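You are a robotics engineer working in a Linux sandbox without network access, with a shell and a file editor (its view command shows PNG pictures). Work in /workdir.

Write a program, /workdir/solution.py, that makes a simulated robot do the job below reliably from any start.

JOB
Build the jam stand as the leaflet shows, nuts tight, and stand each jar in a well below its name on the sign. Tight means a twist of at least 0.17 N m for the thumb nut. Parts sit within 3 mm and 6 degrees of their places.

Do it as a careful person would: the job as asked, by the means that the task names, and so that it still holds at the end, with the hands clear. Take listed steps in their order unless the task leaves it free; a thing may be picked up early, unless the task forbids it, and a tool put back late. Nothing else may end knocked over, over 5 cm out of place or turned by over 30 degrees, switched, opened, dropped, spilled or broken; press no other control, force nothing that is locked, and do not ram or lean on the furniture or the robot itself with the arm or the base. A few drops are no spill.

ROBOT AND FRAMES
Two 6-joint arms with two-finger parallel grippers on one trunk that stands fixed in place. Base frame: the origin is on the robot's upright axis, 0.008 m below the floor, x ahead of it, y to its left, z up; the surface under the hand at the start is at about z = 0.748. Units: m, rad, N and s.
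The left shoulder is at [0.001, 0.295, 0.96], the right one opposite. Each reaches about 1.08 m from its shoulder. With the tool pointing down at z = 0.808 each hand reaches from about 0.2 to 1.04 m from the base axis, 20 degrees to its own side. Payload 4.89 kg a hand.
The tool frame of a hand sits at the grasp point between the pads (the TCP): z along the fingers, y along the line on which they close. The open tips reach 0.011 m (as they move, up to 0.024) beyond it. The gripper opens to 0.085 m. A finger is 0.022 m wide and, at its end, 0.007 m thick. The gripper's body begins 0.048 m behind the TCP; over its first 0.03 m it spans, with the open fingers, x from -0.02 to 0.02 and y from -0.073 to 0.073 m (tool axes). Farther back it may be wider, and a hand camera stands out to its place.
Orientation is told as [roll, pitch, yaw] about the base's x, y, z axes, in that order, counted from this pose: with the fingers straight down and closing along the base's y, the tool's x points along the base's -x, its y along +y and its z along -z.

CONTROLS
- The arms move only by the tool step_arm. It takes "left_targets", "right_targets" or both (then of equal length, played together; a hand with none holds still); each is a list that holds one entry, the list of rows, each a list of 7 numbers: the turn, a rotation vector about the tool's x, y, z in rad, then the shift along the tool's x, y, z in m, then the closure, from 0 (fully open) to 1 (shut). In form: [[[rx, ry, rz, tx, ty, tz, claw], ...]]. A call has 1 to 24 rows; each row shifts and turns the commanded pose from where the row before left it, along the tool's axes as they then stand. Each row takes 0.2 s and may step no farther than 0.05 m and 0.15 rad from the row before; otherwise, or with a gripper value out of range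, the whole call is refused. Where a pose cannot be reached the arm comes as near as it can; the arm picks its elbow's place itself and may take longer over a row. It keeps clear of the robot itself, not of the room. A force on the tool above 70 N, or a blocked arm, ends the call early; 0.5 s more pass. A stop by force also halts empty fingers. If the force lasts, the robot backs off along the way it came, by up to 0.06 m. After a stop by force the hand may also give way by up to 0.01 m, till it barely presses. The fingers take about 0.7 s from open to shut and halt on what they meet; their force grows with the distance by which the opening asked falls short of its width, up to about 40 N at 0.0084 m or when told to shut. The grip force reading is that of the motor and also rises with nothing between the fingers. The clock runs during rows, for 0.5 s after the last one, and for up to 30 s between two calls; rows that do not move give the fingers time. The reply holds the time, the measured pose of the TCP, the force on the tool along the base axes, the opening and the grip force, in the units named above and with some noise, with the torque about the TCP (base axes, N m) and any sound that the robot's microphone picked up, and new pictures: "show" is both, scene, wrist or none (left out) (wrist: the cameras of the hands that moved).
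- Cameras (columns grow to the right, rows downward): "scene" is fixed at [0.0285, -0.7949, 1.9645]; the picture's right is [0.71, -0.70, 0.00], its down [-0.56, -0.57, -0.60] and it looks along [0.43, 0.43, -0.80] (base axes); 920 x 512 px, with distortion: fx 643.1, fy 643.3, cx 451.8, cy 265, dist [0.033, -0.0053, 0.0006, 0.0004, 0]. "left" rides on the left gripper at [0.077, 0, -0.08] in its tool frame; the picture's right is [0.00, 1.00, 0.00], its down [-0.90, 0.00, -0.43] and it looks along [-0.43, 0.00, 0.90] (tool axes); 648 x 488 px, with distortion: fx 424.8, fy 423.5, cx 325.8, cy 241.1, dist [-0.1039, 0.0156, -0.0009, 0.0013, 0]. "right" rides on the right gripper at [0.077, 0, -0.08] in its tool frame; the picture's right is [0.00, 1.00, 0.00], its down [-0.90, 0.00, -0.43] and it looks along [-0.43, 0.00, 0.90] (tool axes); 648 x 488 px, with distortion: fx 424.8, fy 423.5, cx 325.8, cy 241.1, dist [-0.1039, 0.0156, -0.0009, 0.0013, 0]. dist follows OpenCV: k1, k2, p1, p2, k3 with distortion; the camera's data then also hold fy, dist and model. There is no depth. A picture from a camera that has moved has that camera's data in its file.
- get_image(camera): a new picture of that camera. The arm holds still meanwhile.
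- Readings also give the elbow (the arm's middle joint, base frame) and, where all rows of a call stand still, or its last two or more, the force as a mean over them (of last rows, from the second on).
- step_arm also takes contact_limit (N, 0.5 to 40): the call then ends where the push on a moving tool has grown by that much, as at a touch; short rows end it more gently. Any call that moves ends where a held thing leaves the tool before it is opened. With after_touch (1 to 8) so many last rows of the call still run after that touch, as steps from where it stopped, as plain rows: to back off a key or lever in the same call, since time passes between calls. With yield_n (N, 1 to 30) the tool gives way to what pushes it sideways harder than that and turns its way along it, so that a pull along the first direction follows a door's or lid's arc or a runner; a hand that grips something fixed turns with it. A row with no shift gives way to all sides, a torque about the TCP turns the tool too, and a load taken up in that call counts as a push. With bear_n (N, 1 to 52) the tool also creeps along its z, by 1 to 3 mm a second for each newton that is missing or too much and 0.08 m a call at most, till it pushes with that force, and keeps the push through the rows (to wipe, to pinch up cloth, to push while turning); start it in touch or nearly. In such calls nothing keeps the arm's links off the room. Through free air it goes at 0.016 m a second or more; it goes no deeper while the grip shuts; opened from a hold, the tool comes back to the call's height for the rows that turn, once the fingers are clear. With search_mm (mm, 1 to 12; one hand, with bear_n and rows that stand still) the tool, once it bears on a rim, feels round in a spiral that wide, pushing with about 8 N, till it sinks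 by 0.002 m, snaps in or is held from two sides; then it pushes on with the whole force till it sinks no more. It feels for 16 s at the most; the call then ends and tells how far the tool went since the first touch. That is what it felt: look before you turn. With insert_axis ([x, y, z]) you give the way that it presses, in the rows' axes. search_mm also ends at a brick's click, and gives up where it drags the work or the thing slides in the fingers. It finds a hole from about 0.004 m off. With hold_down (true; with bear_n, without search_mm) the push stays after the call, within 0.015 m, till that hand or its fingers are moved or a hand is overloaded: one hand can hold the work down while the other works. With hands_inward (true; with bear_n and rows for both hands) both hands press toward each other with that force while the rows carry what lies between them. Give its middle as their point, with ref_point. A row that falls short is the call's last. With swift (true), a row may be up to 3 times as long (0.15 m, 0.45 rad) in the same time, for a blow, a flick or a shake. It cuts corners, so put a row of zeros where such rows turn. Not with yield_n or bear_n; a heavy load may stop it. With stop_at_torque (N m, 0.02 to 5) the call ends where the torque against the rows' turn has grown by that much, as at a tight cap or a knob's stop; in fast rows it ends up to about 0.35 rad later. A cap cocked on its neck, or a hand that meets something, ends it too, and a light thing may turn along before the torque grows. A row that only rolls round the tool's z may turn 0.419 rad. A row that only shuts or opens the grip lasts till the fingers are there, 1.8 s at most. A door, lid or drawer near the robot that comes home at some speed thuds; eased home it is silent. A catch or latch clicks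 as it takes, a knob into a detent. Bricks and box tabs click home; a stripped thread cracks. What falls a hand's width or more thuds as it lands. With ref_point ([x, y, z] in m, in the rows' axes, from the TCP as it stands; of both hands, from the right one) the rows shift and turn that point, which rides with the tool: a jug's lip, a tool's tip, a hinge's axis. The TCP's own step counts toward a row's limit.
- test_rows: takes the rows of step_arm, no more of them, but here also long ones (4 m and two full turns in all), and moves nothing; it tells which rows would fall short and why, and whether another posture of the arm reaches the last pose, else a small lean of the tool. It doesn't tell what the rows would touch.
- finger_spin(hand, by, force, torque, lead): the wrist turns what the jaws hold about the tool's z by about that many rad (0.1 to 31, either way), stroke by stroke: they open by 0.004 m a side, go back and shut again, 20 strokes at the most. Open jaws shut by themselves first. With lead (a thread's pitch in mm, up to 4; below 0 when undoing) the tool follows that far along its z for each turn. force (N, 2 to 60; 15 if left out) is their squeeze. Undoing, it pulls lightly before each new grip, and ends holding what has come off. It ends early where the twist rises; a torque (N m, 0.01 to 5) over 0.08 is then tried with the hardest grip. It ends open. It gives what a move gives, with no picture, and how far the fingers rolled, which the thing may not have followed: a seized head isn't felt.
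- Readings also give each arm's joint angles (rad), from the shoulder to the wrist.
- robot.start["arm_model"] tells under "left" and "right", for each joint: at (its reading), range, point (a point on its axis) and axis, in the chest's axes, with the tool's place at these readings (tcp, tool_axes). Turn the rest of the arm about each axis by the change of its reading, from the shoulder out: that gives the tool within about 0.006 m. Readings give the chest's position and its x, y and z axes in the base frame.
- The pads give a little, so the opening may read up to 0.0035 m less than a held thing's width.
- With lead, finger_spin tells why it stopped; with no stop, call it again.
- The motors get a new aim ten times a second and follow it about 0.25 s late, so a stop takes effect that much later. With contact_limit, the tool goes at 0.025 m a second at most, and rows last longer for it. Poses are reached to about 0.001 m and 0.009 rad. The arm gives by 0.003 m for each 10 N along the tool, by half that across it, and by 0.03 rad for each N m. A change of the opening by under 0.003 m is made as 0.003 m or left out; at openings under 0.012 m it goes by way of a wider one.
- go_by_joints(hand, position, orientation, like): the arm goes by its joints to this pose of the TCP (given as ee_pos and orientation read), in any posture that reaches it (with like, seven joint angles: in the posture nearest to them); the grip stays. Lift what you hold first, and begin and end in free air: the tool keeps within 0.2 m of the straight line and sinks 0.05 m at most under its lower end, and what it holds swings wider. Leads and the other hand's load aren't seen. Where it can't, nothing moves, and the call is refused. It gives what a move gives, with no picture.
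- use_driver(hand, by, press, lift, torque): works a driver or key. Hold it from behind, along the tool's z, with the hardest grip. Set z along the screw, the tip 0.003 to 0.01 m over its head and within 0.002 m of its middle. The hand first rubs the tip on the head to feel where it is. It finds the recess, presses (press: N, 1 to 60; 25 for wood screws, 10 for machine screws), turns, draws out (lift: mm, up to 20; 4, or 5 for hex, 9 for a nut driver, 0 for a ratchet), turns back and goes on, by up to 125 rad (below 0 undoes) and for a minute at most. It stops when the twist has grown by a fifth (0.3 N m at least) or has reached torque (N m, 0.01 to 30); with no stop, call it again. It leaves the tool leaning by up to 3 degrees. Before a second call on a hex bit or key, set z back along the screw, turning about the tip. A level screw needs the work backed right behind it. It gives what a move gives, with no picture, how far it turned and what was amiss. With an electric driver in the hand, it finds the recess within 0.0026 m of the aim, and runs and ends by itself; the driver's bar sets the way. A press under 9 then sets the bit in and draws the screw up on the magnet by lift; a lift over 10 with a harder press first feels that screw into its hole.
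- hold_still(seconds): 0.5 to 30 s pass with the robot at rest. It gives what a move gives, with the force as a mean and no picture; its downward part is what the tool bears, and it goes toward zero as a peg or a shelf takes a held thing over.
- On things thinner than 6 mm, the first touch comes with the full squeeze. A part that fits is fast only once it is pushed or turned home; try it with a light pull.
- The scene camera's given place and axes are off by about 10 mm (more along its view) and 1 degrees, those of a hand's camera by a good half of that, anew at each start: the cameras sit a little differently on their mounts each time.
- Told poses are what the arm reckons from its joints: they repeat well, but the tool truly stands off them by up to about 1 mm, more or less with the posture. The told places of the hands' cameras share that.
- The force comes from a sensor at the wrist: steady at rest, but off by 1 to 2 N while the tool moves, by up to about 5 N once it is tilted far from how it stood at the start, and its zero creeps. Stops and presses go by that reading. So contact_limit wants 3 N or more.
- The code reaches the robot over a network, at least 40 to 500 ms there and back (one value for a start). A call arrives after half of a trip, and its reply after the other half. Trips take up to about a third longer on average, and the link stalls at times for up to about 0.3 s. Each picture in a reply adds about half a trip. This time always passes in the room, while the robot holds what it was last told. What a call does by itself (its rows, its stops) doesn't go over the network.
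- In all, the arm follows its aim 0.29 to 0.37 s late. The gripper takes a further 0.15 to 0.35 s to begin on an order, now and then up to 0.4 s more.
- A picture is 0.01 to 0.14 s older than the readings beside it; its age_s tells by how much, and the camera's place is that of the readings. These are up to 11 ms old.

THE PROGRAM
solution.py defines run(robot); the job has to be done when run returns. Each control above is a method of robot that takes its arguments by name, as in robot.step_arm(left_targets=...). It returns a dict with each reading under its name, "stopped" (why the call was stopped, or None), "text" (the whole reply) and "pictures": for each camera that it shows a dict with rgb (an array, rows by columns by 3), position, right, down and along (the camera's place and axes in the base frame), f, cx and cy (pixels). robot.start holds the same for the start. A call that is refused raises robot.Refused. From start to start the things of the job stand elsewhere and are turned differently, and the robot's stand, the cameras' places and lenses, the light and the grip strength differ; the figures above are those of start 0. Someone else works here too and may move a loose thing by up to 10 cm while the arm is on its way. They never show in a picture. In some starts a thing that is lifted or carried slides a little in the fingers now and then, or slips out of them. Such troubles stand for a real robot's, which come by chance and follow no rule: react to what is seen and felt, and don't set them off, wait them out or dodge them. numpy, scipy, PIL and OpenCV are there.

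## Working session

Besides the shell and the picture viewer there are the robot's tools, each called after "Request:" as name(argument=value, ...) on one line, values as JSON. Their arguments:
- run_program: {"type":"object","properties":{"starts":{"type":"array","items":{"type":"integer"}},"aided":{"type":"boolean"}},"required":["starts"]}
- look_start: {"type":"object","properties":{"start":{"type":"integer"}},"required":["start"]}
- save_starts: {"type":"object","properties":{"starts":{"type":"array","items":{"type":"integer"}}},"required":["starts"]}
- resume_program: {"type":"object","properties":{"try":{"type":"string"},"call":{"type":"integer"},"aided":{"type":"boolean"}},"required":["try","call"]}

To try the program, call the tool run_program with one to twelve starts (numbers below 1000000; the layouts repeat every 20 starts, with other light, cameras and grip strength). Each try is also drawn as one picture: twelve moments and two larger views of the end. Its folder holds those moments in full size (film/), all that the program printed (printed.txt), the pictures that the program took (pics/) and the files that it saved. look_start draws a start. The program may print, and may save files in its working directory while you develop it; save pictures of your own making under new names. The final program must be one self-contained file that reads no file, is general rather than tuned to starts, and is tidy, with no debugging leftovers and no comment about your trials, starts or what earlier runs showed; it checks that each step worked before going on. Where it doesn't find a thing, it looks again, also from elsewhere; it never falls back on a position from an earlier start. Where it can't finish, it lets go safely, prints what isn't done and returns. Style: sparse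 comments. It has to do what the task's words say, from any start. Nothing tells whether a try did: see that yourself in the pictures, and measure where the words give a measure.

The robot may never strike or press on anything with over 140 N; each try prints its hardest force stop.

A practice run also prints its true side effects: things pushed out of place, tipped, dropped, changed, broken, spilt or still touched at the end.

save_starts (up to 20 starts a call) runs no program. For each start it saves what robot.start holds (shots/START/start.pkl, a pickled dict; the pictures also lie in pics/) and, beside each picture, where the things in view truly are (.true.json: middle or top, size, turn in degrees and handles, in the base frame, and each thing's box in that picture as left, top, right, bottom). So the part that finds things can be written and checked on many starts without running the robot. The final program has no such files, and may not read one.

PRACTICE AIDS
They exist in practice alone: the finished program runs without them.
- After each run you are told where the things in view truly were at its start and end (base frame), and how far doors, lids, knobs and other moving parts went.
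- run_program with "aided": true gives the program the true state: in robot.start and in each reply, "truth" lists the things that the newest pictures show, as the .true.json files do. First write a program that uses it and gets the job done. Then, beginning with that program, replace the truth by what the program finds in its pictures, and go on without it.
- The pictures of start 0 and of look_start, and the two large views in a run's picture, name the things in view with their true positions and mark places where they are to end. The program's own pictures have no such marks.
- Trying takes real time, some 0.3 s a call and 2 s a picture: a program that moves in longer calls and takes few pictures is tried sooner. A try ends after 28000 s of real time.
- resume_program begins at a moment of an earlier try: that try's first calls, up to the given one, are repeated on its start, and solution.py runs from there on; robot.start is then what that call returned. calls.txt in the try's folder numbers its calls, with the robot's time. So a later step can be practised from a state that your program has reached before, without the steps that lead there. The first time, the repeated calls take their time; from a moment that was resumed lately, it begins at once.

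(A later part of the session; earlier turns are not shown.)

Request:
run_program(starts=[120,121,122,123,124,125,126,127])

```text
start 120: the program ran to its end; ended at 2277 s after 774 calls; force stops 0; side effects: none; picture: runs/027_start120/film.png
truly, at the start (base frame, m): stand plinth middle [0.731, -0.108, 0.745], turned -80.0 degrees; stepped cheek middle [0.74, -0.422, 0.808], turned -123.0 degrees; stepped cheek middle [0.77, -0.377, 0.808], turned -123.0 degrees; cross rail middle [0.474, -0.068, 0.753], turned -91.0 degrees; jam sign middle [0.514, -0.068, 0.783], turned -91.0 degrees; jar shelf middle [0.702, 0.13, 0.742], turned -3.0 degrees; jar shelf middle [0.76, 0.363, 0.742], turned 106.0 degrees; gooseberry jar middle [0.479, -0.32, 0.759], turned 98.0 degrees; apricot jar middle [0.517, -0.57, 0.759], turned 154.0 degrees; strawberry jar middle [0.5, -0.399, 0.759], turned -168.0 degrees; blackberry jar middle [0.575, -0.343, 0.759], turned 24.0 degrees; blackberry jar middle [0.622, -0.581, 0.759], turned -113.0 degrees; strawberry jar middle [0.579, -0.421, 0.759], turned -55.0 degrees; apricot jar middle [0.858, -0.535, 0.759], turned 174.0 degrees; gooseberry jar middle [0.728, -0.569, 0.759], turned 174.0 degrees; thumb nut middle [0.505, 0.402, 0.743], turned 73.0 degrees
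truly, at the end (base frame, m): stand plinth middle [0.732, -0.107, 0.745], turned -80.0 degrees; stepped cheek middle [0.755, -0.235, 0.811], turned -80.0 degrees; stepped cheek middle [0.708, 0.02, 0.811], turned -80.0 degrees; cross rail middle [0.657, -0.121, 0.779], turned -80.0 degrees; jam sign middle [0.806, -0.094, 0.894], turned -80.0 degrees; jar shelf middle [0.677, -0.117, 0.8], turned -80.0 degrees; jar shelf middle [0.753, -0.103, 0.85], turned 100.0 degrees; gooseberry jar middle [0.757, -0.13, 0.873], turned 107.0 degrees; apricot jar middle [0.673, -0.09, 0.823], turned -103.0 degrees; strawberry jar middle [0.663, -0.037, 0.823], turned -144.0 degrees; blackberry jar middle [0.767, -0.183, 0.873], turned -10.0 degrees; blackberry jar middle [0.692, -0.197, 0.823], turned -131.0 degrees; strawberry jar middle [0.738, -0.023, 0.873], turned 16.0 degrees; apricot jar middle [0.748, -0.076, 0.873], turned -101.0 degrees; gooseberry jar middle [0.682, -0.143, 0.823], turned -146.0 degrees; thumb nut middle [0.775, -0.231, 0.865], turned -13.0 degrees
The stand is built and stocked.

start 121: the program ran to its end; ended at 2501 s after 891 calls; force stops 0; side effects: none; picture: runs/027_start121/film.png
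truly, at the start (base frame, m): stand plinth middle [0.822, -0.193, 0.741], turned -105.0 degrees; stepped cheek middle [0.792, -0.49, 0.803], turned -84.0 degrees; stepped cheek middle [0.786, -0.437, 0.803], turned -84.0 degrees; cross rail middle [0.597, -0.135, 0.749], turned -108.0 degrees; jam sign middle [0.635, -0.147, 0.778], turned -108.0 degrees; jar shelf middle [0.794, 0.058, 0.738], turned -8.0 degrees; jar shelf middle [0.806, 0.143, 0.738], turned -6.0 degrees; gooseberry jar middle [0.564, -0.405, 0.755], turned -100.0 degrees; apricot jar middle [0.575, -0.615, 0.755], turned 117.0 degrees; strawberry jar middle [0.554, -0.533, 0.755], turned 30.0 degrees; blackberry jar middle [0.638, -0.339, 0.755], turned -10.0 degrees; blackberry jar middle [0.644, -0.452, 0.755], turned -79.0 degrees; strawberry jar middle [0.734, -0.695, 0.755], turned 51.0 degrees; apricot jar middle [0.732, -0.608, 0.755], turned -6.0 degrees; gooseberry jar middle [0.967, -0.585, 0.755], turned 41.0 degrees; thumb nut middle [0.607, 0.082, 0.739], turned -130.0 degrees
truly, at the end (base frame, m): stand plinth middle [0.822, -0.193, 0.741], turned -105.0 degrees; stepped cheek middle [0.788, -0.318, 0.806], turned -105.0 degrees; stepped cheek middle [0.856, -0.067, 0.806], turned -106.0 degrees; cross rail middle [0.749, -0.172, 0.775], turned -105.0 degrees; jam sign middle [0.896, -0.213, 0.889], turned -105.0 degrees; jar shelf middle [0.77, -0.178, 0.796], turned 75.0 degrees; jar shelf middle [0.843, -0.199, 0.846], turned 75.0 degrees; gooseberry jar middle [0.836, -0.226, 0.869], turned -161.0 degrees; apricot jar middle [0.777, -0.152, 0.819], turned -167.0 degrees; strawberry jar middle [0.864, -0.121, 0.869], turned 166.0 degrees; blackberry jar middle [0.822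, -0.277, 0.869], turned 20.0 degrees; blackberry jar middle [0.749, -0.257, 0.819], turned -39.0 degrees; strawberry jar middle [0.791, -0.1, 0.819], turned 126.0 degrees; apricot jar middle [0.85, -0.173, 0.869], turned -36.0 degrees; gooseberry jar middle [0.763, -0.204, 0.819], turned 102.0 degrees; thumb nut middle [0.803, -0.053, 0.811], turned -165.0 degrees
The stand is built and stocked.

start 122: the program ran to its end; ended at 2760 s after 819 calls; force stops 0; side effects: none; picture: runs/027_start122/film.png
truly, at the start (base frame, m): stand plinth middle [0.852, -0.007, 0.752], turned -91.0 degrees; stepped cheek middle [0.883, -0.302, 0.814], turned -87.0 degrees; stepped cheek middle [0.88, -0.248, 0.814], turned -87.0 degrees; cross rail middle [0.639, -0.015, 0.76], turned -81.0 degrees; jam sign middle [0.678, -0.009, 0.789], turned -81.0 degrees; jar shelf middle [0.766, 0.205, 0.749], turned 1.0 degrees; jar shelf middle [0.874, 0.316, 0.749], turned -5.0 degrees; gooseberry jar middle [0.874, -0.396, 0.766], turned -119.0 degrees; apricot jar middle [0.669, -0.26, 0.766], turned 169.0 degrees; strawberry jar middle [0.802, -0.411, 0.766], turned 91.0 degrees; blackberry jar middle [0.75, -0.246, 0.766], turned 9.0 degrees; blackberry jar middle [0.823, -0.527, 0.766], turned -45.0 degrees; strawberry jar middle [0.706, -0.426, 0.766], turned -105.0 degrees; apricot jar middle [1.065, -0.374, 0.766], turned -155.0 degrees; gooseberry jar middle [1.113, -0.296, 0.766], turned 31.0 degrees; thumb nut middle [0.999, 0.224, 0.75], turned -24.0 degrees
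truly, at the end (base frame, m): stand plinth middle [0.852, -0.007, 0.752], turned -91.0 degrees; stepped cheek middle [0.851, -0.138, 0.817], turned -91.0 degrees; stepped cheek middle [0.854, 0.122, 0.817], turned -91.0 degrees; cross rail middle [0.776, -0.007, 0.786], turned -91.0 degrees; jam sign middle [0.929, -0.009, 0.9], turned -91.0 degrees; jar shelf middle [0.874, -0.007, 0.857], turned -91.0 degrees; jar shelf middle [0.797, -0.008, 0.807], turned -91.0 degrees; gooseberry jar middle [0.874, -0.035, 0.88], turned -45.0 degrees; apricot jar middle [0.874, 0.019, 0.88], turned -161.0 degrees; strawberry jar middle [0.876, 0.074, 0.88], turned 164.0 degrees; blackberry jar middle [0.873, -0.089, 0.88], turned 52.0 degrees; blackberry jar middle [0.796, -0.088, 0.83], turned 29.0 degrees; strawberry jar middle [0.798, 0.073, 0.83], turned -30.0 degrees; apricot jar middle [0.798, 0.02, 0.83], turned 144.0 degrees; gooseberry jar middle [0.797, -0.034, 0.83], turned 15.0 degrees; thumb nut middle [0.796, -0.137, 0.822], turned -77.0 degrees
upper left nut: the nut was not between the fingers
The stand is built and stocked.

start 123: the program ran to its end; ended at 2381 s after 840 calls; force stops 0; side effects: none; picture: runs/027_start123/film.png
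truly, at the start (base frame, m): stand plinth middle [0.743, -0.017, 0.74], turned -90.0 degrees; stepped cheek middle [0.767, -0.276, 0.803], turned -90.0 degrees; stepped cheek middle [0.767, -0.222, 0.803], turned -90.0 degrees; cross rail middle [0.541, 0.0, 0.748], turned -85.0 degrees; jam sign middle [0.58, 0.004, 0.778], turned -85.0 degrees; jar shelf middle [0.689, 0.208, 0.737], turned -4.0 degrees; jar shelf middle [0.666, 0.328, 0.737], turned -1.0 degrees; gooseberry jar middle [0.53, -0.201, 0.754], turned 42.0 degrees; apricot jar middle [0.586, -0.284, 0.754], turned -16.0 degrees; strawberry jar middle [0.581, -0.456, 0.754], turned 142.0 degrees; blackberry jar middle [0.711, -0.346, 0.754], turned -81.0 degrees; blackberry jar middle [0.481, -0.421, 0.754], turned 93.0 degrees; strawberry jar middle [0.616, -0.373, 0.754], turned 73.0 degrees; apricot jar middle [0.86, -0.397, 0.754], turned 29.0 degrees; gooseberry jar middle [0.685, -0.442, 0.754], turned -34.0 degrees; thumb nut middle [0.625, 0.486, 0.738], turned 104.0 degrees
truly, at the end (base frame, m): stand plinth middle [0.743, -0.017, 0.74], turned -90.0 degrees; stepped cheek middle [0.743, -0.148, 0.806], turned -90.0 degrees; stepped cheek middle [0.743, 0.112, 0.806], turned -90.0 degrees; cross rail middle [0.667, -0.017, 0.774], turned -90.0 degrees; jam sign middle [0.819, -0.018, 0.889], turned -90.0 degrees; jar shelf middle [0.688, -0.018, 0.795], turned -90.0 degrees; jar shelf middle [0.764, -0.017, 0.845], turned -90.0 degrees; gooseberry jar middle [0.764, -0.043, 0.868], turned 42.0 degrees; apricot jar middle [0.763, 0.01, 0.868], turned -33.0 degrees; strawberry jar middle [0.687, 0.063, 0.818], turned -134.0 degrees; blackberry jar middle [0.763, -0.098, 0.868],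 turned -36.0 degrees; blackberry jar middle [0.689, -0.099, 0.818], turned 168.0 degrees; strawberry jar middle [0.763, 0.064, 0.868], turned 57.0 degrees; apricot jar middle [0.689, 0.01, 0.818], turned 73.0 degrees; gooseberry jar middle [0.688, -0.045, 0.818], turned 41.0 degrees; thumb nut middle [0.764, 0.112, 0.86], turned 57.0 degrees
upper shelf: the shelf slipped out of the fingers
upper right nut: the nut slipped out of the fingers
lower strawberry jar: the strawberry was not between the fingers
The stand is built and stocked.

start 124: the program ran to its end; ended at 2252 s after 792 calls; force stops 0; side effects: none; picture: runs/027_start124/film.png
truly, at the start (base frame, m): stand plinth middle [0.837, 0.158, 0.74], turned 80.0 degrees; stepped cheek middle [0.81, -0.155, 0.803], turned -75.0 degrees; stepped cheek middle [0.797, -0.103, 0.803], turned -75.0 degrees; cross rail middle [0.625, 0.138, 0.748], turned -84.0 degrees; jam sign middle [0.665, 0.143, 0.778], turned -84.0 degrees; jar shelf middle [0.783, 0.387, 0.737], turned 7.0 degrees; jar shelf middle [0.812, 0.629, 0.737], turned -109.0 degrees; gooseberry jar middle [0.678, -0.053, 0.754], turned -88.0 degrees; apricot jar middle [0.783, -0.364, 0.754], turned 38.0 degrees; strawberry jar middle [0.655, -0.27, 0.754], turned 122.0 degrees; blackberry jar middle [0.598, 0.025, 0.754], turned -88.0 degrees; blackberry jar middle [0.607, -0.134, 0.754], turned 42.0 degrees; strawberry jar middle [1.037, -0.051, 0.754], turned 107.0 degrees; apricot jar middle [0.799, -0.273, 0.754], turned -137.0 degrees; gooseberry jar middle [0.951, -0.256, 0.754], turned 169.0 degrees; thumb nut middle [0.657, 0.582, 0.738], turned -65.0 degrees
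truly, at the end (base frame, m): stand plinth middle [0.837, 0.158, 0.74], turned 80.0 degrees; stepped cheek middle [0.815, 0.03, 0.806], turned 80.0 degrees; stepped cheek middle [0.859, 0.286, 0.806], turned 80.0 degrees; jam sign middle [0.763, 0.171, 0.889], turned 80.0 degrees; jar shelf middle [0.892, 0.149, 0.795], turned 80.0 degrees; jar shelf middle [0.816, 0.161, 0.845], turned -100.0 degrees; gooseberry jar middle [0.822, 0.189, 0.868], turned -70.0 degrees; apricot jar middle [0.887, 0.123, 0.818], turned 133.0 degrees; strawberry jar middle [0.802, 0.082, 0.868], turned 7.0 degrees; blackberry jar middle [0.831, 0.241, 0.868], turned -11.0 degrees; blackberry jar middle [0.905, 0.229, 0.818], turned 107.0 degrees; strawberry jar middle [0.878, 0.069, 0.818], turned -172.0 degrees; apricot jar middle [0.812, 0.135, 0.868], turned 138.0 degrees; gooseberry jar middle [0.896, 0.176, 0.818], turned -95.0 degrees; thumb nut middle [0.838, 0.289, 0.86], turned -104.0 degrees; thumb nut middle [0.87, 0.02, 0.81], turned 145.0 degrees
The stand is built and stocked.

start 125: the program ran to its end; ended at 2657 s after 876 calls; force stops 0; side effects: none; picture: runs/027_start125/film.png
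truly, at the start (base frame, m): stand plinth middle [0.829, -0.188, 0.749], turned -99.0 degrees; stepped cheek middle [0.856, -0.497, 0.811], turned -88.0 degrees; stepped cheek middle [0.854, -0.443, 0.811], turned -88.0 degrees; cross rail middle [0.632, -0.185, 0.757], turned -89.0 degrees; jam sign middle [0.672, -0.184, 0.786], turned -89.0 degrees; jar shelf middle [0.778, 0.059, 0.746], turned -6.0 degrees; jar shelf middle [0.744, 0.155, 0.746], turned -4.0 degrees; gooseberry jar middle [0.53, -0.303, 0.763], turned -42.0 degrees; apricot jar middle [0.562, -0.387, 0.763], turned -174.0 degrees; strawberry jar middle [0.681, -0.659, 0.763], turned 132.0 degrees; blackberry jar middle [0.642, -0.428, 0.763], turned 11.0 degrees; blackberry jar middle [0.561, -0.521, 0.763], turned 47.0 degrees; strawberry jar middle [0.609, -0.642, 0.763], turned 168.0 degrees; apricot jar middle [0.693, -0.571, 0.763], turned -48.0 degrees; gooseberry jar middle [0.892, -0.593, 0.763], turned 61.0 degrees; thumb nut middle [0.699, 0.234, 0.747], turned 65.0 degrees
truly, at the end (base frame, m): stand plinth middle [0.829, -0.188, 0.749], turned -99.0 degrees; stepped cheek middle [0.81, -0.316, 0.814], turned -99.0 degrees; stepped cheek middle [0.849, -0.06, 0.814], turned -99.0 degrees; cross rail middle [0.754, -0.177, 0.783], turned -99.0 degrees; jam sign middle [0.905, -0.2, 0.897], turned -99.0 degrees; jar shelf middle [0.775, -0.18, 0.804], turned 82.0 degrees; jar shelf middle [0.85, -0.192, 0.854], turned 81.0 degrees; gooseberry jar middle [0.847, -0.218, 0.877], turned -97.0 degrees; apricot jar middle [0.855, -0.165, 0.877], turned 132.0 degrees; strawberry jar middle [0.862, -0.111, 0.877], turned 87.0 degrees; blackberry jar middle [0.839, -0.272, 0.877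], turned 61.0 degrees; blackberry jar middle [0.763, -0.26, 0.827], turned 128.0 degrees; strawberry jar middle [0.787, -0.1, 0.827], turned -110.0 degrees; apricot jar middle [0.779, -0.153, 0.827], turned -12.0 degrees; gooseberry jar middle [0.771, -0.206, 0.827], turned 129.0 degrees; thumb nut middle [0.755, -0.308, 0.819], turned 12.0 degrees
upper right nut: the nut slipped out of the fingers
The stand is built and stocked.

start 126: the program ran to its end; ended at 2418 s after 817 calls; force stops 0; side effects: none; picture: runs/027_start126/film.png
truly, at the start (base frame, m): stand plinth middle [0.783, 0.061, 0.746], turned -86.0 degrees; stepped cheek middle [0.907, -0.211, 0.809], turned -59.0 degrees; stepped cheek middle [0.879, -0.165, 0.809], turned -59.0 degrees; cross rail middle [0.504, 0.096, 0.749], turned -84.0 degrees; jam sign middle [0.598, 0.079, 0.784], turned -89.0 degrees; jar shelf middle [0.654, 0.529, 0.743], turned -15.0 degrees; jar shelf middle [0.717, 0.387, 0.743], turned 10.0 degrees; gooseberry jar middle [0.646, -0.31, 0.76], turned 164.0 degrees; apricot jar middle [0.555, -0.22, 0.76], turned -41.0 degrees; strawberry jar middle [0.627, -0.236, 0.76], turned -173.0 degrees; blackberry jar middle [0.685, -0.151, 0.76], turned 8.0 degrees; blackberry jar middle [0.889, -0.39, 0.76], turned -80.0 degrees; strawberry jar middle [0.566, -0.362, 0.76], turned -162.0 degrees; apricot jar middle [0.674, -0.43, 0.76], turned 6.0 degrees; gooseberry jar middle [0.784, -0.343, 0.76], turned -179.0 degrees; thumb nut middle [0.856, 0.277, 0.744], turned -32.0 degrees
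truly, at the end (base frame, m): stand plinth middle [0.783, 0.061, 0.746], turned -86.0 degrees; stepped cheek middle [0.793, -0.068, 0.812], turned -86.0 degrees; stepped cheek middle [0.774, 0.191, 0.812], turned -86.0 degrees; cross rail middle [0.708, 0.056, 0.78], turned -86.0 degrees; jam sign middle [0.859, 0.067, 0.895], turned -86.0 degrees; jar shelf middle [0.804, 0.064, 0.851], turned -86.0 degrees; jar shelf middle [0.729, 0.058, 0.801], turned -86.0 degrees; gooseberry jar middle [0.731, 0.031, 0.824], turned -176.0 degrees; apricot jar middle [0.802, 0.09, 0.874], turned 34.0 degrees; strawberry jar middle [0.799, 0.144, 0.874], turned -168.0 degrees; blackberry jar middle [0.81, -0.017, 0.874], turned -17.0 degrees; blackberry jar middle [0.736, -0.023, 0.824], turned -3.0 degrees; strawberry jar middle [0.724, 0.139, 0.824], turned -97.0 degrees; apricot jar middle [0.728, 0.084, 0.824], turned 85.0 degrees; gooseberry jar middle [0.806, 0.038, 0.874], turned -116.0 degrees; thumb nut middle [0.795, 0.192, 0.866], turned -17.0 degrees
upper apricot jar: the apricot was not between the fingers
The stand is built and stocked.

start 127: the program ran to its end; ended at 3064 s after 816 calls; force stops 0; side effects: none; picture: runs/027_start127/film.png
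truly, at the start (base frame, m): stand plinth middle [0.745, -0.078, 0.748], turned -99.0 degrees; stepped cheek middle [0.805, -0.354, 0.81], turned -96.0 degrees; stepped cheek middle [0.81, -0.301, 0.81], turned -96.0 degrees; cross rail middle [0.52, -0.066, 0.755], turned -91.0 degrees; jam sign middle [0.56, -0.066, 0.785], turned -91.0 degrees; jar shelf middle [0.729, 0.152, 0.744], turned -4.0 degrees; jar shelf middle [0.643, 0.241, 0.744], turned -2.0 degrees; gooseberry jar middle [0.535, -0.297, 0.761], turned -29.0 degrees; apricot jar middle [0.448, -0.313, 0.761], turned -170.0 degrees; strawberry jar middle [0.504, -0.422, 0.761], turned -137.0 degrees; blackberry jar middle [0.854, -0.482, 0.761], turned -128.0 degrees; blackberry jar middle [0.455, -0.17, 0.761], turned 143.0 degrees; strawberry jar middle [0.667, -0.571, 0.761], turned -129.0 degrees; apricot jar middle [0.664, -0.31, 0.761], turned -121.0 degrees; gooseberry jar middle [0.612, -0.398, 0.761], turned 139.0 degrees; thumb nut middle [0.57, 0.354, 0.745], turned 0.0 degrees
truly, at the end (base frame, m): stand plinth middle [0.746, -0.078, 0.748], turned -99.0 degrees; stepped cheek middle [0.727, -0.206, 0.813], turned -99.0 degrees; stepped cheek middle [0.766, 0.051, 0.813], turned -99.0 degrees; cross rail middle [0.671, -0.066, 0.781], turned -99.0 degrees; jam sign middle [0.821, -0.09, 0.896], turned -99.0 degrees; jar shelf middle [0.692, -0.069, 0.802], turned -98.0 degrees; jar shelf middle [0.767, -0.08, 0.852], turned -99.0 degrees; gooseberry jar middle [0.762, -0.107, 0.875], turned 24.0 degrees; apricot jar middle [0.696, -0.043, 0.825], turned -179.0 degrees; strawberry jar middle [0.78, -0.001, 0.875], turned -145.0 degrees; blackberry jar middle [0.68, -0.15, 0.825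], turned -62.0 degrees; blackberry jar middle [0.755, -0.16, 0.875], turned 179.0 degrees; strawberry jar middle [0.704, 0.011, 0.825], turned -48.0 degrees; apricot jar middle [0.771, -0.054, 0.875], turned -101.0 degrees; gooseberry jar middle [0.687, -0.096, 0.825], turned 174.0 degrees; thumb nut middle [0.673, -0.198, 0.817], turned -70.0 degrees
The stand is built and stocked.
```

```bash
cd /workdir; cat dev/ends.py; python dev/ends.py runs/027_*; ls runs/027_start120 runs/027_start120/film; grep -n finger_spin runs/027_start120/calls.txt | head -8 | cut -c1-260
```

```text
exec(open('/workdir/dev/common.py').read())
ims=[]
for run in sys.argv[1:]:
    f=list(pic_calls(run).values())[-2]; im=cv2.imread(f[:-4]+'png')[::-1,::-1][90:400,60:590].copy()
    cv2.putText(im,run.split('start')[-1],(5,30),0,1,(0,0,255),2); ims.append(im)
sheet(ims,3 if len(ims)<10 else 4,sc=0.75 if len(ims)<10 else 0.62)
runs/027_start120:
calls.txt
film
film.png
pics
printed.txt
solution.py

runs/027_start120/film:
00_0s.png
01_53s.png
02_120s.png
03_197s.png
04_283s.png
05_437s.png
06_693s.png
07_1065s.png
08_1316s.png
09_1659s.png
10_1941s.png
11_2277s.png
259:259 589.1 s finger_spin
262:262 655.9 s finger_spin
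265:265 693.1 s finger_spin
268:268 707.1 s finger_spin
300:300 841.3 s finger_spin
303:303 906.5 s finger_spin
306:306 943.1 s finger_spin
309:309 956.8 s finger_spin
```

View /tmp/m.png

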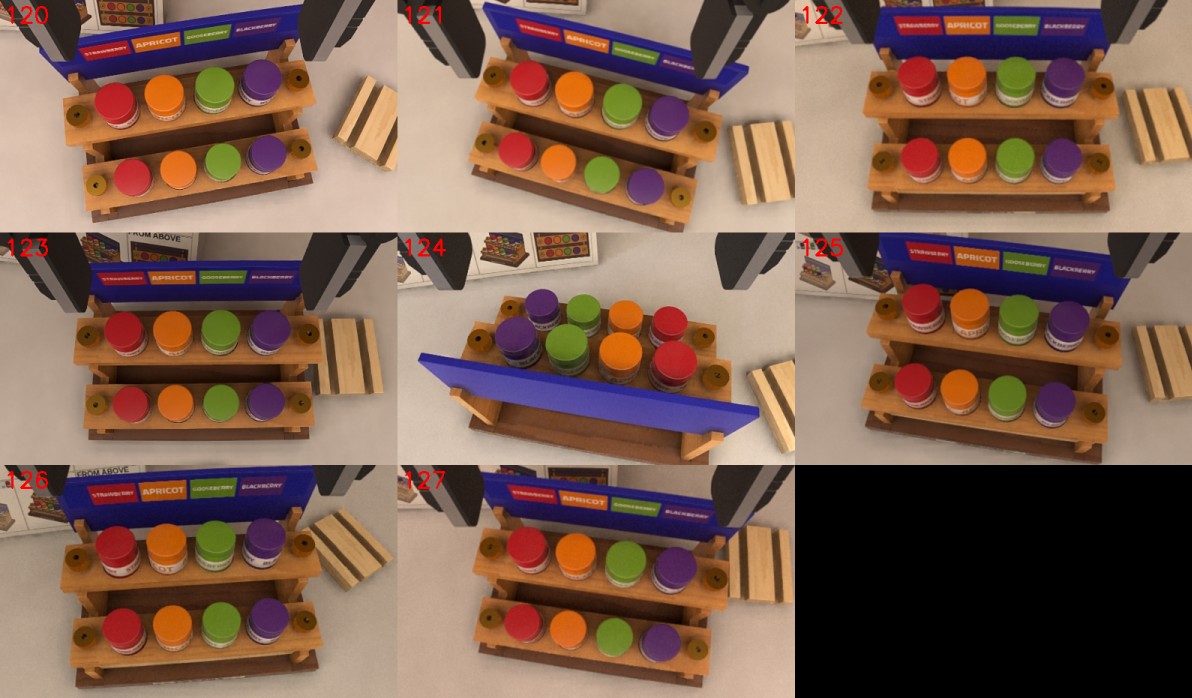

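Request:
run_program(starts=[128,129,130,131,132,133,134,135])

```text
start 128: the program ran to its end; ended at 2268 s after 768 calls; force stops 0; side effects: none; picture: runs/028_start128/film.png
truly, at the start (base frame, m): stand plinth middle [0.736, 0.155, 0.741], turned -80.0 degrees; stepped cheek middle [0.807, -0.1, 0.803], turned -80.0 degrees; stepped cheek middle [0.798, -0.047, 0.803], turned -80.0 degrees; cross rail middle [0.52, 0.13, 0.749], turned -82.0 degrees; jam sign middle [0.559, 0.135, 0.778], turned -82.0 degrees; jar shelf middle [0.637, 0.38, 0.738], turned 8.0 degrees; jar shelf middle [0.654, 0.467, 0.738], turned 7.0 degrees; gooseberry jar middle [0.646, -0.189, 0.755], turned 2.0 degrees; apricot jar middle [0.978, -0.088, 0.755], turned -32.0 degrees; strawberry jar middle [0.586, -0.236, 0.755], turned -158.0 degrees; blackberry jar middle [0.662, -0.066, 0.755], turned 15.0 degrees; blackberry jar middle [0.582, -0.08, 0.755], turned -53.0 degrees; strawberry jar middle [0.953, -0.243, 0.755], turned -56.0 degrees; apricot jar middle [0.804, -0.225, 0.755], turned -82.0 degrees; gooseberry jar middle [0.773, -0.317, 0.755], turned 35.0 degrees; thumb nut middle [0.527, 0.665, 0.739], turned -176.0 degrees
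truly, at the end (base frame, m): stand plinth middle [0.736, 0.155, 0.741], turned -80.0 degrees; stepped cheek middle [0.759, 0.027, 0.806], turned -80.0 degrees; stepped cheek middle [0.713, 0.282, 0.806], turned -80.0 degrees; cross rail middle [0.661, 0.141, 0.775], turned -80.0 degrees; jam sign middle [0.811, 0.167, 0.889], turned -80.0 degrees; jar shelf middle [0.681, 0.145, 0.796], turned -80.0 degrees; jar shelf middle [0.756, 0.159, 0.846], turned -80.0 degrees; gooseberry jar middle [0.761, 0.133, 0.869], turned 59.0 degrees; apricot jar middle [0.751, 0.185, 0.869], turned -8.0 degrees; strawberry jar middle [0.742, 0.238, 0.869], turned -163.0 degrees; blackberry jar middle [0.771, 0.079, 0.869], turned 54.0 degrees; blackberry jar middle [0.696, 0.065, 0.819], turned -57.0 degrees; strawberry jar middle [0.668, 0.225, 0.819], turned 15.0 degrees; apricot jar middle [0.677, 0.171, 0.819], turned -43.0 degrees; gooseberry jar middle [0.686, 0.118, 0.819], turned 105.0 degrees; thumb nut middle [0.78, 0.03, 0.861], turned 106.0 degrees
The stand is built and stocked.

start 129: the program ran to its end; ended at 2858 s after 856 calls; force stops 0; side effects: none; picture: runs/028_start129/film.png
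truly, at the start (base frame, m): stand plinth middle [0.854, 0.006, 0.744], turned -89.0 degrees; stepped cheek middle [0.901, -0.273, 0.807], turned -95.0 degrees; stepped cheek middle [0.906, -0.219, 0.807], turned -95.0 degrees; cross rail middle [0.647, 0.018, 0.752], turned -87.0 degrees; jam sign middle [0.687, 0.021, 0.782], turned -87.0 degrees; jar shelf middle [0.776, 0.234, 0.741], turned 0.0 degrees; jar shelf middle [0.774, 0.329, 0.741], turned -1.0 degrees; gooseberry jar middle [0.607, -0.211, 0.758], turned -114.0 degrees; apricot jar middle [0.777, -0.349, 0.758], turned -102.0 degrees; strawberry jar middle [0.719, -0.471, 0.758], turned 142.0 degrees; blackberry jar middle [0.684, -0.256, 0.758], turned -25.0 degrees; blackberry jar middle [1.054, -0.322, 0.758], turned -178.0 degrees; strawberry jar middle [0.615, -0.399, 0.758], turned 65.0 degrees; apricot jar middle [0.921, -0.438, 0.758], turned 110.0 degrees; gooseberry jar middle [0.885, -0.346, 0.758], turned -53.0 degrees; thumb nut middle [0.837, 0.435, 0.742], turned 64.0 degrees
truly, at the end (base frame, m): stand plinth middle [0.854, 0.006, 0.744], turned -89.0 degrees; stepped cheek middle [0.856, -0.124, 0.81], turned -90.0 degrees; stepped cheek middle [0.852, 0.136, 0.81], turned -89.0 degrees; cross rail middle [0.778, 0.005, 0.778], turned -89.0 degrees; jam sign middle [0.929, 0.006, 0.893], turned -89.0 degrees; jar shelf middle [0.799, 0.004, 0.799], turned -89.0 degrees; jar shelf middle [0.875, 0.006, 0.849], turned -89.0 degrees; gooseberry jar middle [0.876, -0.021, 0.872], turned -129.0 degrees; apricot jar middle [0.875, 0.033, 0.872], turned -41.0 degrees; strawberry jar middle [0.798, 0.085, 0.822], turned -142.0 degrees; blackberry jar middle [0.877, -0.075, 0.872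], turned 20.0 degrees; blackberry jar middle [0.801, -0.076, 0.822], turned -116.0 degrees; strawberry jar middle [0.875, 0.088, 0.872], turned 51.0 degrees; apricot jar middle [0.799, 0.031, 0.822], turned -173.0 degrees; gooseberry jar middle [0.8, -0.022, 0.822], turned -36.0 degrees; thumb nut middle [0.873, 0.136, 0.864], turned 21.0 degrees
lower right nut: the nut was not between the fingers
The stand is built and stocked.

start 130: the program ran to its end; ended at 2821 s after 809 calls; force stops 0; side effects: none; picture: runs/028_start130/film.png
truly, at the start (base frame, m): stand plinth middle [0.819, 0.174, 0.742], turned -90.0 degrees; stepped cheek middle [0.948, -0.116, 0.804], turned -75.0 degrees; stepped cheek middle [0.934, -0.064, 0.804], turned -75.0 degrees; cross rail middle [0.612, 0.154, 0.75], turned -79.0 degrees; jam sign middle [0.652, 0.161, 0.779], turned -79.0 degrees; jar shelf middle [0.716, 0.4, 0.739], turned 6.0 degrees; jar shelf middle [0.738, 0.48, 0.739], turned 6.0 degrees; gooseberry jar middle [0.648, -0.104, 0.756], turned -175.0 degrees; apricot jar middle [0.705, -0.18, 0.756], turned -80.0 degrees; strawberry jar middle [0.678, -0.254, 0.756], turned 167.0 degrees; blackberry jar middle [0.645, -0.035, 0.756], turned -14.0 degrees; blackberry jar middle [0.829, -0.277, 0.756], turned 100.0 degrees; strawberry jar middle [0.729, -0.074, 0.756], turned 121.0 degrees; apricot jar middle [0.985, -0.198, 0.756], turned -102.0 degrees; gooseberry jar middle [0.904, -0.313, 0.756], turned -85.0 degrees; thumb nut middle [0.641, 0.596, 0.74], turned 58.0 degrees
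truly, at the end (base frame, m): stand plinth middle [0.819, 0.174, 0.742], turned -91.0 degrees; stepped cheek middle [0.818, 0.044, 0.807], turned -91.0 degrees; stepped cheek middle [0.82, 0.303, 0.807], turned -91.0 degrees; cross rail middle [0.743, 0.174, 0.776], turned -90.0 degrees; jam sign middle [0.894, 0.173, 0.89], turned -90.0 degrees; jar shelf middle [0.765, 0.174, 0.797], turned -90.0 degrees; jar shelf middle [0.84, 0.174, 0.847], turned -91.0 degrees; gooseberry jar middle [0.84, 0.147, 0.87], turned 156.0 degrees; apricot jar middle [0.841, 0.2, 0.87], turned -110.0 degrees; strawberry jar middle [0.765, 0.255, 0.82], turned 150.0 degrees; blackberry jar middle [0.839, 0.093, 0.87], turned -28.0 degrees; blackberry jar middle [0.765, 0.093, 0.82], turned 145.0 degrees; strawberry jar middle [0.84, 0.255, 0.87], turned 108.0 degrees; apricot jar middle [0.765, 0.201, 0.82], turned -72.0 degrees; gooseberry jar middle [0.764, 0.147, 0.82], turned -26.0 degrees; thumb nut middle [0.763, 0.045, 0.812], turned -12.0 degrees
The stand is built and stocked.

start 131: the program ran to its end; ended at 2386 s after 799 calls; force stops 0; side effects: none; picture: runs/028_start131/film.png
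truly, at the start (base frame, m): stand plinth middle [0.731, -0.156, 0.749], turned -92.0 degrees; stepped cheek middle [0.719, -0.437, 0.812], turned -109.0 degrees; stepped cheek middle [0.737, -0.386, 0.812], turned -109.0 degrees; cross rail middle [0.504, -0.124, 0.757], turned -88.0 degrees; jam sign middle [0.544, -0.123, 0.787], turned -88.0 degrees; jar shelf middle [0.669, 0.075, 0.746], turned -7.0 degrees; jar shelf middle [0.749, 0.179, 0.746], turned -7.0 degrees; gooseberry jar middle [0.466, -0.317, 0.763], turned 74.0 degrees; apricot jar middle [0.512, -0.397, 0.763], turned -36.0 degrees; strawberry jar middle [0.48, -0.631, 0.763], turned 180.0 degrees; blackberry jar middle [0.545, -0.534, 0.763], turned -6.0 degrees; blackberry jar middle [0.438, -0.385, 0.763], turned 166.0 degrees; strawberry jar middle [0.444, -0.554, 0.763], turned 158.0 degrees; apricot jar middle [0.685, -0.638, 0.763], turned -142.0 degrees; gooseberry jar middle [0.884, -0.542, 0.763], turned 149.0 degrees; thumb nut middle [0.86, 0.249, 0.747], turned 154.0 degrees
truly, at the end (base frame, m): stand plinth middle [0.731, -0.156, 0.749], turned -92.0 degrees; stepped cheek middle [0.727, -0.285, 0.815], turned -92.0 degrees; stepped cheek middle [0.735, -0.026, 0.815], turned -92.0 degrees; cross rail middle [0.655, -0.153, 0.783], turned -92.0 degrees; jam sign middle [0.807, -0.159, 0.898], turned -92.0 degrees; jar shelf middle [0.676, -0.154, 0.804], turned -92.0 degrees; jar shelf middle [0.752, -0.156, 0.854], turned -92.0 degrees; gooseberry jar middle [0.752, -0.183, 0.877], turned 88.0 degrees; apricot jar middle [0.754, -0.13, 0.877], turned -54.0 degrees; strawberry jar middle [0.678, -0.073, 0.827], turned -78.0 degrees; blackberry jar middle [0.673, -0.234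, 0.827], turned 84.0 degrees; blackberry jar middle [0.749, -0.237, 0.877], turned -137.0 degrees; strawberry jar middle [0.755, -0.075, 0.877], turned 155.0 degrees; apricot jar middle [0.677, -0.127, 0.827], turned -54.0 degrees; gooseberry jar middle [0.676, -0.18, 0.827], turned -176.0 degrees; thumb nut middle [0.756, -0.027, 0.869], turned 118.0 degrees
lower right nut: the nut slipped out of the fingers
The stand is built and stocked.

start 132: the program ran to its end; ended at 2776 s after 805 calls; force stops 0; side effects: none; picture: runs/028_start132/film.png
truly, at the start (base frame, m): stand plinth middle [0.836, 0.087, 0.748], turned -85.0 degrees; stepped cheek middle [0.816, -0.222, 0.81], turned -74.0 degrees; stepped cheek middle [0.801, -0.17, 0.81], turned -74.0 degrees; cross rail middle [0.617, 0.106, 0.756], turned -95.0 degrees; jam sign middle [0.657, 0.103, 0.785], turned -95.0 degrees; jar shelf middle [0.786, 0.316, 0.745], turned -5.0 degrees; jar shelf middle [0.752, 0.425, 0.745], turned 1.0 degrees; gooseberry jar middle [0.663, -0.129, 0.762], turned 26.0 degrees; apricot jar middle [0.642, -0.371, 0.762], turned 51.0 degrees; strawberry jar middle [0.726, -0.34, 0.762], turned -71.0 degrees; blackberry jar middle [0.653, -0.246, 0.762], turned 178.0 degrees; blackberry jar middle [0.828, -0.308, 0.762], turned 15.0 degrees; strawberry jar middle [0.583, -0.272, 0.762], turned -85.0 degrees; apricot jar middle [0.902, -0.379, 0.762], turned -149.0 degrees; gooseberry jar middle [0.99, -0.129, 0.762], turned -28.0 degrees; thumb nut middle [0.773, 0.584, 0.746], turned -61.0 degrees
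truly, at the end (base frame, m): stand plinth middle [0.836, 0.087, 0.748], turned -85.0 degrees; stepped cheek middle [0.848, -0.042, 0.813], turned -85.0 degrees; stepped cheek middle [0.823, 0.216, 0.813], turned -85.0 degrees; cross rail middle [0.76, 0.08, 0.782], turned -84.0 degrees; jam sign middle [0.912, 0.094, 0.896], turned -85.0 degrees; jar shelf middle [0.781, 0.081, 0.803], turned -84.0 degrees; jar shelf middle [0.856, 0.089, 0.853], turned -84.0 degrees; gooseberry jar middle [0.785, 0.055, 0.826], turned 31.0 degrees; apricot jar middle [0.779, 0.108, 0.826], turned 130.0 degrees; strawberry jar middle [0.773, 0.162, 0.826], turned -20.0 degrees; blackberry jar middle [0.79, 0.001, 0.826], turned -115.0 degrees; blackberry jar middle [0.865, 0.008, 0.876], turned 80.0 degrees; strawberry jar middle [0.849, 0.17, 0.876], turned -77.0 degrees; apricot jar middle [0.854, 0.116, 0.876], turned -80.0 degrees; gooseberry jar middle [0.859, 0.062, 0.876], turned -22.0 degrees; thumb nut middle [0.869, -0.041, 0.868], turned -127.0 degrees
upper apricot jar: the apricot is not where it was
The stand is built and stocked.

start 133: the program ran to its end; ended at 2590 s after 886 calls; force stops 0; side effects: none; picture: runs/028_start133/film.png
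truly, at the start (base frame, m): stand plinth middle [0.701, -0.023, 0.752], turned -91.0 degrees; stepped cheek middle [0.706, -0.299, 0.815], turned -77.0 degrees; stepped cheek middle [0.694, -0.246, 0.815], turned -77.0 degrees; cross rail middle [0.489, -0.09, 0.76], turned -86.0 degrees; jam sign middle [0.529, -0.087, 0.79], turned -86.0 degrees; jar shelf middle [0.599, 0.203, 0.749], turned 6.0 degrees; jar shelf middle [0.608, 0.295, 0.749], turned 0.0 degrees; gooseberry jar middle [0.448, -0.277, 0.766], turned -96.0 degrees; apricot jar middle [0.439, -0.191, 0.766], turned 173.0 degrees; strawberry jar middle [0.508, -0.367, 0.766], turned 87.0 degrees; blackberry jar middle [0.612, -0.41, 0.766], turned -8.0 degrees; blackberry jar middle [0.589, -0.523, 0.766], turned -169.0 degrees; strawberry jar middle [0.719, -0.512, 0.766], turned 84.0 degrees; apricot jar middle [0.686, -0.373, 0.766], turned -1.0 degrees; gooseberry jar middle [0.852, -0.384, 0.766], turned -30.0 degrees; thumb nut middle [0.633, 0.437, 0.75], turned 96.0 degrees
truly, at the end (base frame, m): stand plinth middle [0.701, -0.023, 0.752], turned -91.0 degrees; stepped cheek middle [0.698, -0.153, 0.818], turned -92.0 degrees; stepped cheek middle [0.703, 0.107, 0.818], turned -91.0 degrees; cross rail middle [0.625, -0.021, 0.786], turned -91.0 degrees; jam sign middle [0.776, -0.026, 0.901], turned -91.0 degrees; jar shelf middle [0.646, -0.021, 0.807], turned -91.0 degrees; jar shelf middle [0.722, -0.023, 0.857], turned -91.0 degrees; gooseberry jar middle [0.722, -0.05, 0.88], turned -24.0 degrees; apricot jar middle [0.723, 0.004, 0.88], turned -154.0 degrees; strawberry jar middle [0.724, 0.057, 0.88], turned 87.0 degrees; blackberry jar middle [0.721, -0.103, 0.88], turned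 66.0 degrees; blackberry jar middle [0.644, -0.102, 0.83], turned -79.0 degrees; strawberry jar middle [0.647, 0.06, 0.83], turned 158.0 degrees; apricot jar middle [0.647, 0.007, 0.83], turned 28.0 degrees; gooseberry jar middle [0.646, -0.047, 0.83], turned 30.0 degrees; thumb nut middle [0.724, 0.106, 0.872], turned 44.0 degrees
lower right nut: the nut was not between the fingers
lower right nut: the nut slipped out of the fingers
upper shelf: the shelf slipped out of the fingers
upper right nut: the nut slipped out of the fingers
upper right nut: the nut slipped out of the fingers
The stand is built and stocked.

start 134: the program ran to its end; ended at 2451 s after 774 calls; force stops 0; side effects: none; picture: runs/028_start134/film.png
truly, at the start (base frame, m): stand plinth middle [0.854, -0.034, 0.745], turned -95.0 degrees; stepped cheek middle [0.918, -0.343, 0.807], turned -83.0 degrees; stepped cheek middle [0.912, -0.289, 0.807], turned -83.0 degrees; cross rail middle [0.656, -0.041, 0.753], turned -93.0 degrees; jam sign middle [0.696, -0.043, 0.782], turned -93.0 degrees; jar shelf middle [0.809, 0.231, 0.742], turned 17.0 degrees; jar shelf middle [0.875, 0.48, 0.742], turned 3.0 degrees; gooseberry jar middle [0.702, -0.365, 0.759], turned -178.0 degrees; apricot jar middle [0.853, -0.507, 0.759], turned -77.0 degrees; strawberry jar middle [0.611, -0.422, 0.759], turned 139.0 degrees; blackberry jar middle [0.673, -0.537, 0.759], turned 128.0 degrees; blackberry jar middle [0.731, -0.281, 0.759], turned 44.0 degrees; strawberry jar middle [0.764, -0.531, 0.759], turned -20.0 degrees; apricot jar middle [0.773, -0.407, 0.759], turned 48.0 degrees; gooseberry jar middle [0.946, -0.479, 0.759], turned 118.0 degrees; thumb nut middle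 [0.601, 0.301, 0.743], turned 117.0 degrees
truly, at the end (base frame, m): stand plinth middle [0.854, -0.034, 0.745], turned -95.0 degrees; stepped cheek middle [0.842, -0.163, 0.81], turned -96.0 degrees; stepped cheek middle [0.866, 0.095, 0.81], turned -95.0 degrees; cross rail middle [0.778, -0.027, 0.779], turned -95.0 degrees; jam sign middle [0.929, -0.042, 0.893], turned -95.0 degrees; jar shelf middle [0.799, -0.029, 0.8], turned -95.0 degrees; jar shelf middle [0.874, -0.035, 0.85], turned -96.0 degrees; gooseberry jar middle [0.872, -0.062, 0.873], turned 161.0 degrees; apricot jar middle [0.802, -0.002, 0.823], turned -9.0 degrees; strawberry jar middle [0.882, 0.044, 0.873], turned 139.0 degrees; blackberry jar middle [0.792, -0.109, 0.823], turned -162.0 degrees; blackberry jar middle [0.867, -0.116, 0.873], turned 83.0 degrees; strawberry jar middle [0.806, 0.051, 0.823], turned 46.0 degrees; apricot jar middle [0.878, -0.008, 0.873], turned 119.0 degrees; gooseberry jar middle [0.797, -0.056, 0.823], turned 146.0 degrees; thumb nut middle [0.863, -0.165, 0.865], turned 69.0 degrees
lower gooseberry jar: the gooseberry was not between the fingers
The stand is built and stocked.

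start 135: the program ran to its end; ended at 2367 s after 784 calls; force stops 0; side effects: none; picture: runs/028_start135/film.png
truly, at the start (base frame, m): stand plinth middle [0.775, -0.063, 0.749], turned -89.0 degrees; stepped cheek middle [0.762, -0.346, 0.811], turned -90.0 degrees; stepped cheek middle [0.762, -0.292, 0.811], turned -90.0 degrees; cross rail middle [0.557, -0.031, 0.757], turned -82.0 degrees; jam sign middle [0.596, -0.026, 0.786], turned -82.0 degrees; jar shelf middle [0.714, 0.183, 0.746], turned -5.0 degrees; jar shelf middle [0.751, 0.265, 0.746], turned -2.0 degrees; gooseberry jar middle [0.537, -0.211, 0.763], turned 85.0 degrees; apricot jar middle [0.632, -0.402, 0.763], turned 143.0 degrees; strawberry jar middle [0.676, -0.483, 0.763], turned -95.0 degrees; blackberry jar middle [0.606, -0.262, 0.763], turned 92.0 degrees; blackberry jar middle [0.507, -0.529, 0.763], turned -93.0 degrees; strawberry jar middle [0.524, -0.332, 0.763], turned -18.0 degrees; apricot jar middle [0.748, -0.425, 0.763], turned -173.0 degrees; gooseberry jar middle [0.899, -0.456, 0.763], turned 104.0 degrees; thumb nut middle [0.531, 0.244, 0.747], turned 121.0 degrees
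truly, at the end (base frame, m): stand plinth middle [0.775, -0.063, 0.749], turned -89.0 degrees; stepped cheek middle [0.776, -0.193, 0.814], turned -90.0 degrees; stepped cheek middle [0.774, 0.067, 0.814], turned -90.0 degrees; cross rail middle [0.699, -0.063, 0.783], turned -89.0 degrees; jam sign middle [0.851, -0.063, 0.897], turned -89.0 degrees; jar shelf middle [0.72, -0.064, 0.804], turned -89.0 degrees; jar shelf middle [0.796, -0.062, 0.854], turned -90.0 degrees; gooseberry jar middle [0.796, -0.09, 0.877], turned 68.0 degrees; apricot jar middle [0.796, -0.036, 0.877], turned 143.0 degrees; strawberry jar middle [0.719, 0.018, 0.827], turned -21.0 degrees; blackberry jar middle [0.797, -0.143, 0.877], turned 135.0 degrees; blackberry jar middle [0.721, -0.145, 0.827], turned -3.0 degrees; strawberry jar middle [0.795, 0.018, 0.877], turned -33.0 degrees; apricot jar middle [0.719, -0.036, 0.827], turned -143.0 degrees; gooseberry jar middle [0.721, -0.091, 0.827], turned 179.0 degrees; thumb nut middle [0.719, 0.066, 0.819], turned 86.0 degrees
lower right nut: the nut was not between the fingers
The stand is built and stocked.
```

```bash
cd /workdir; python dev/ends.py runs/028_*
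```

```text
(no output)
```

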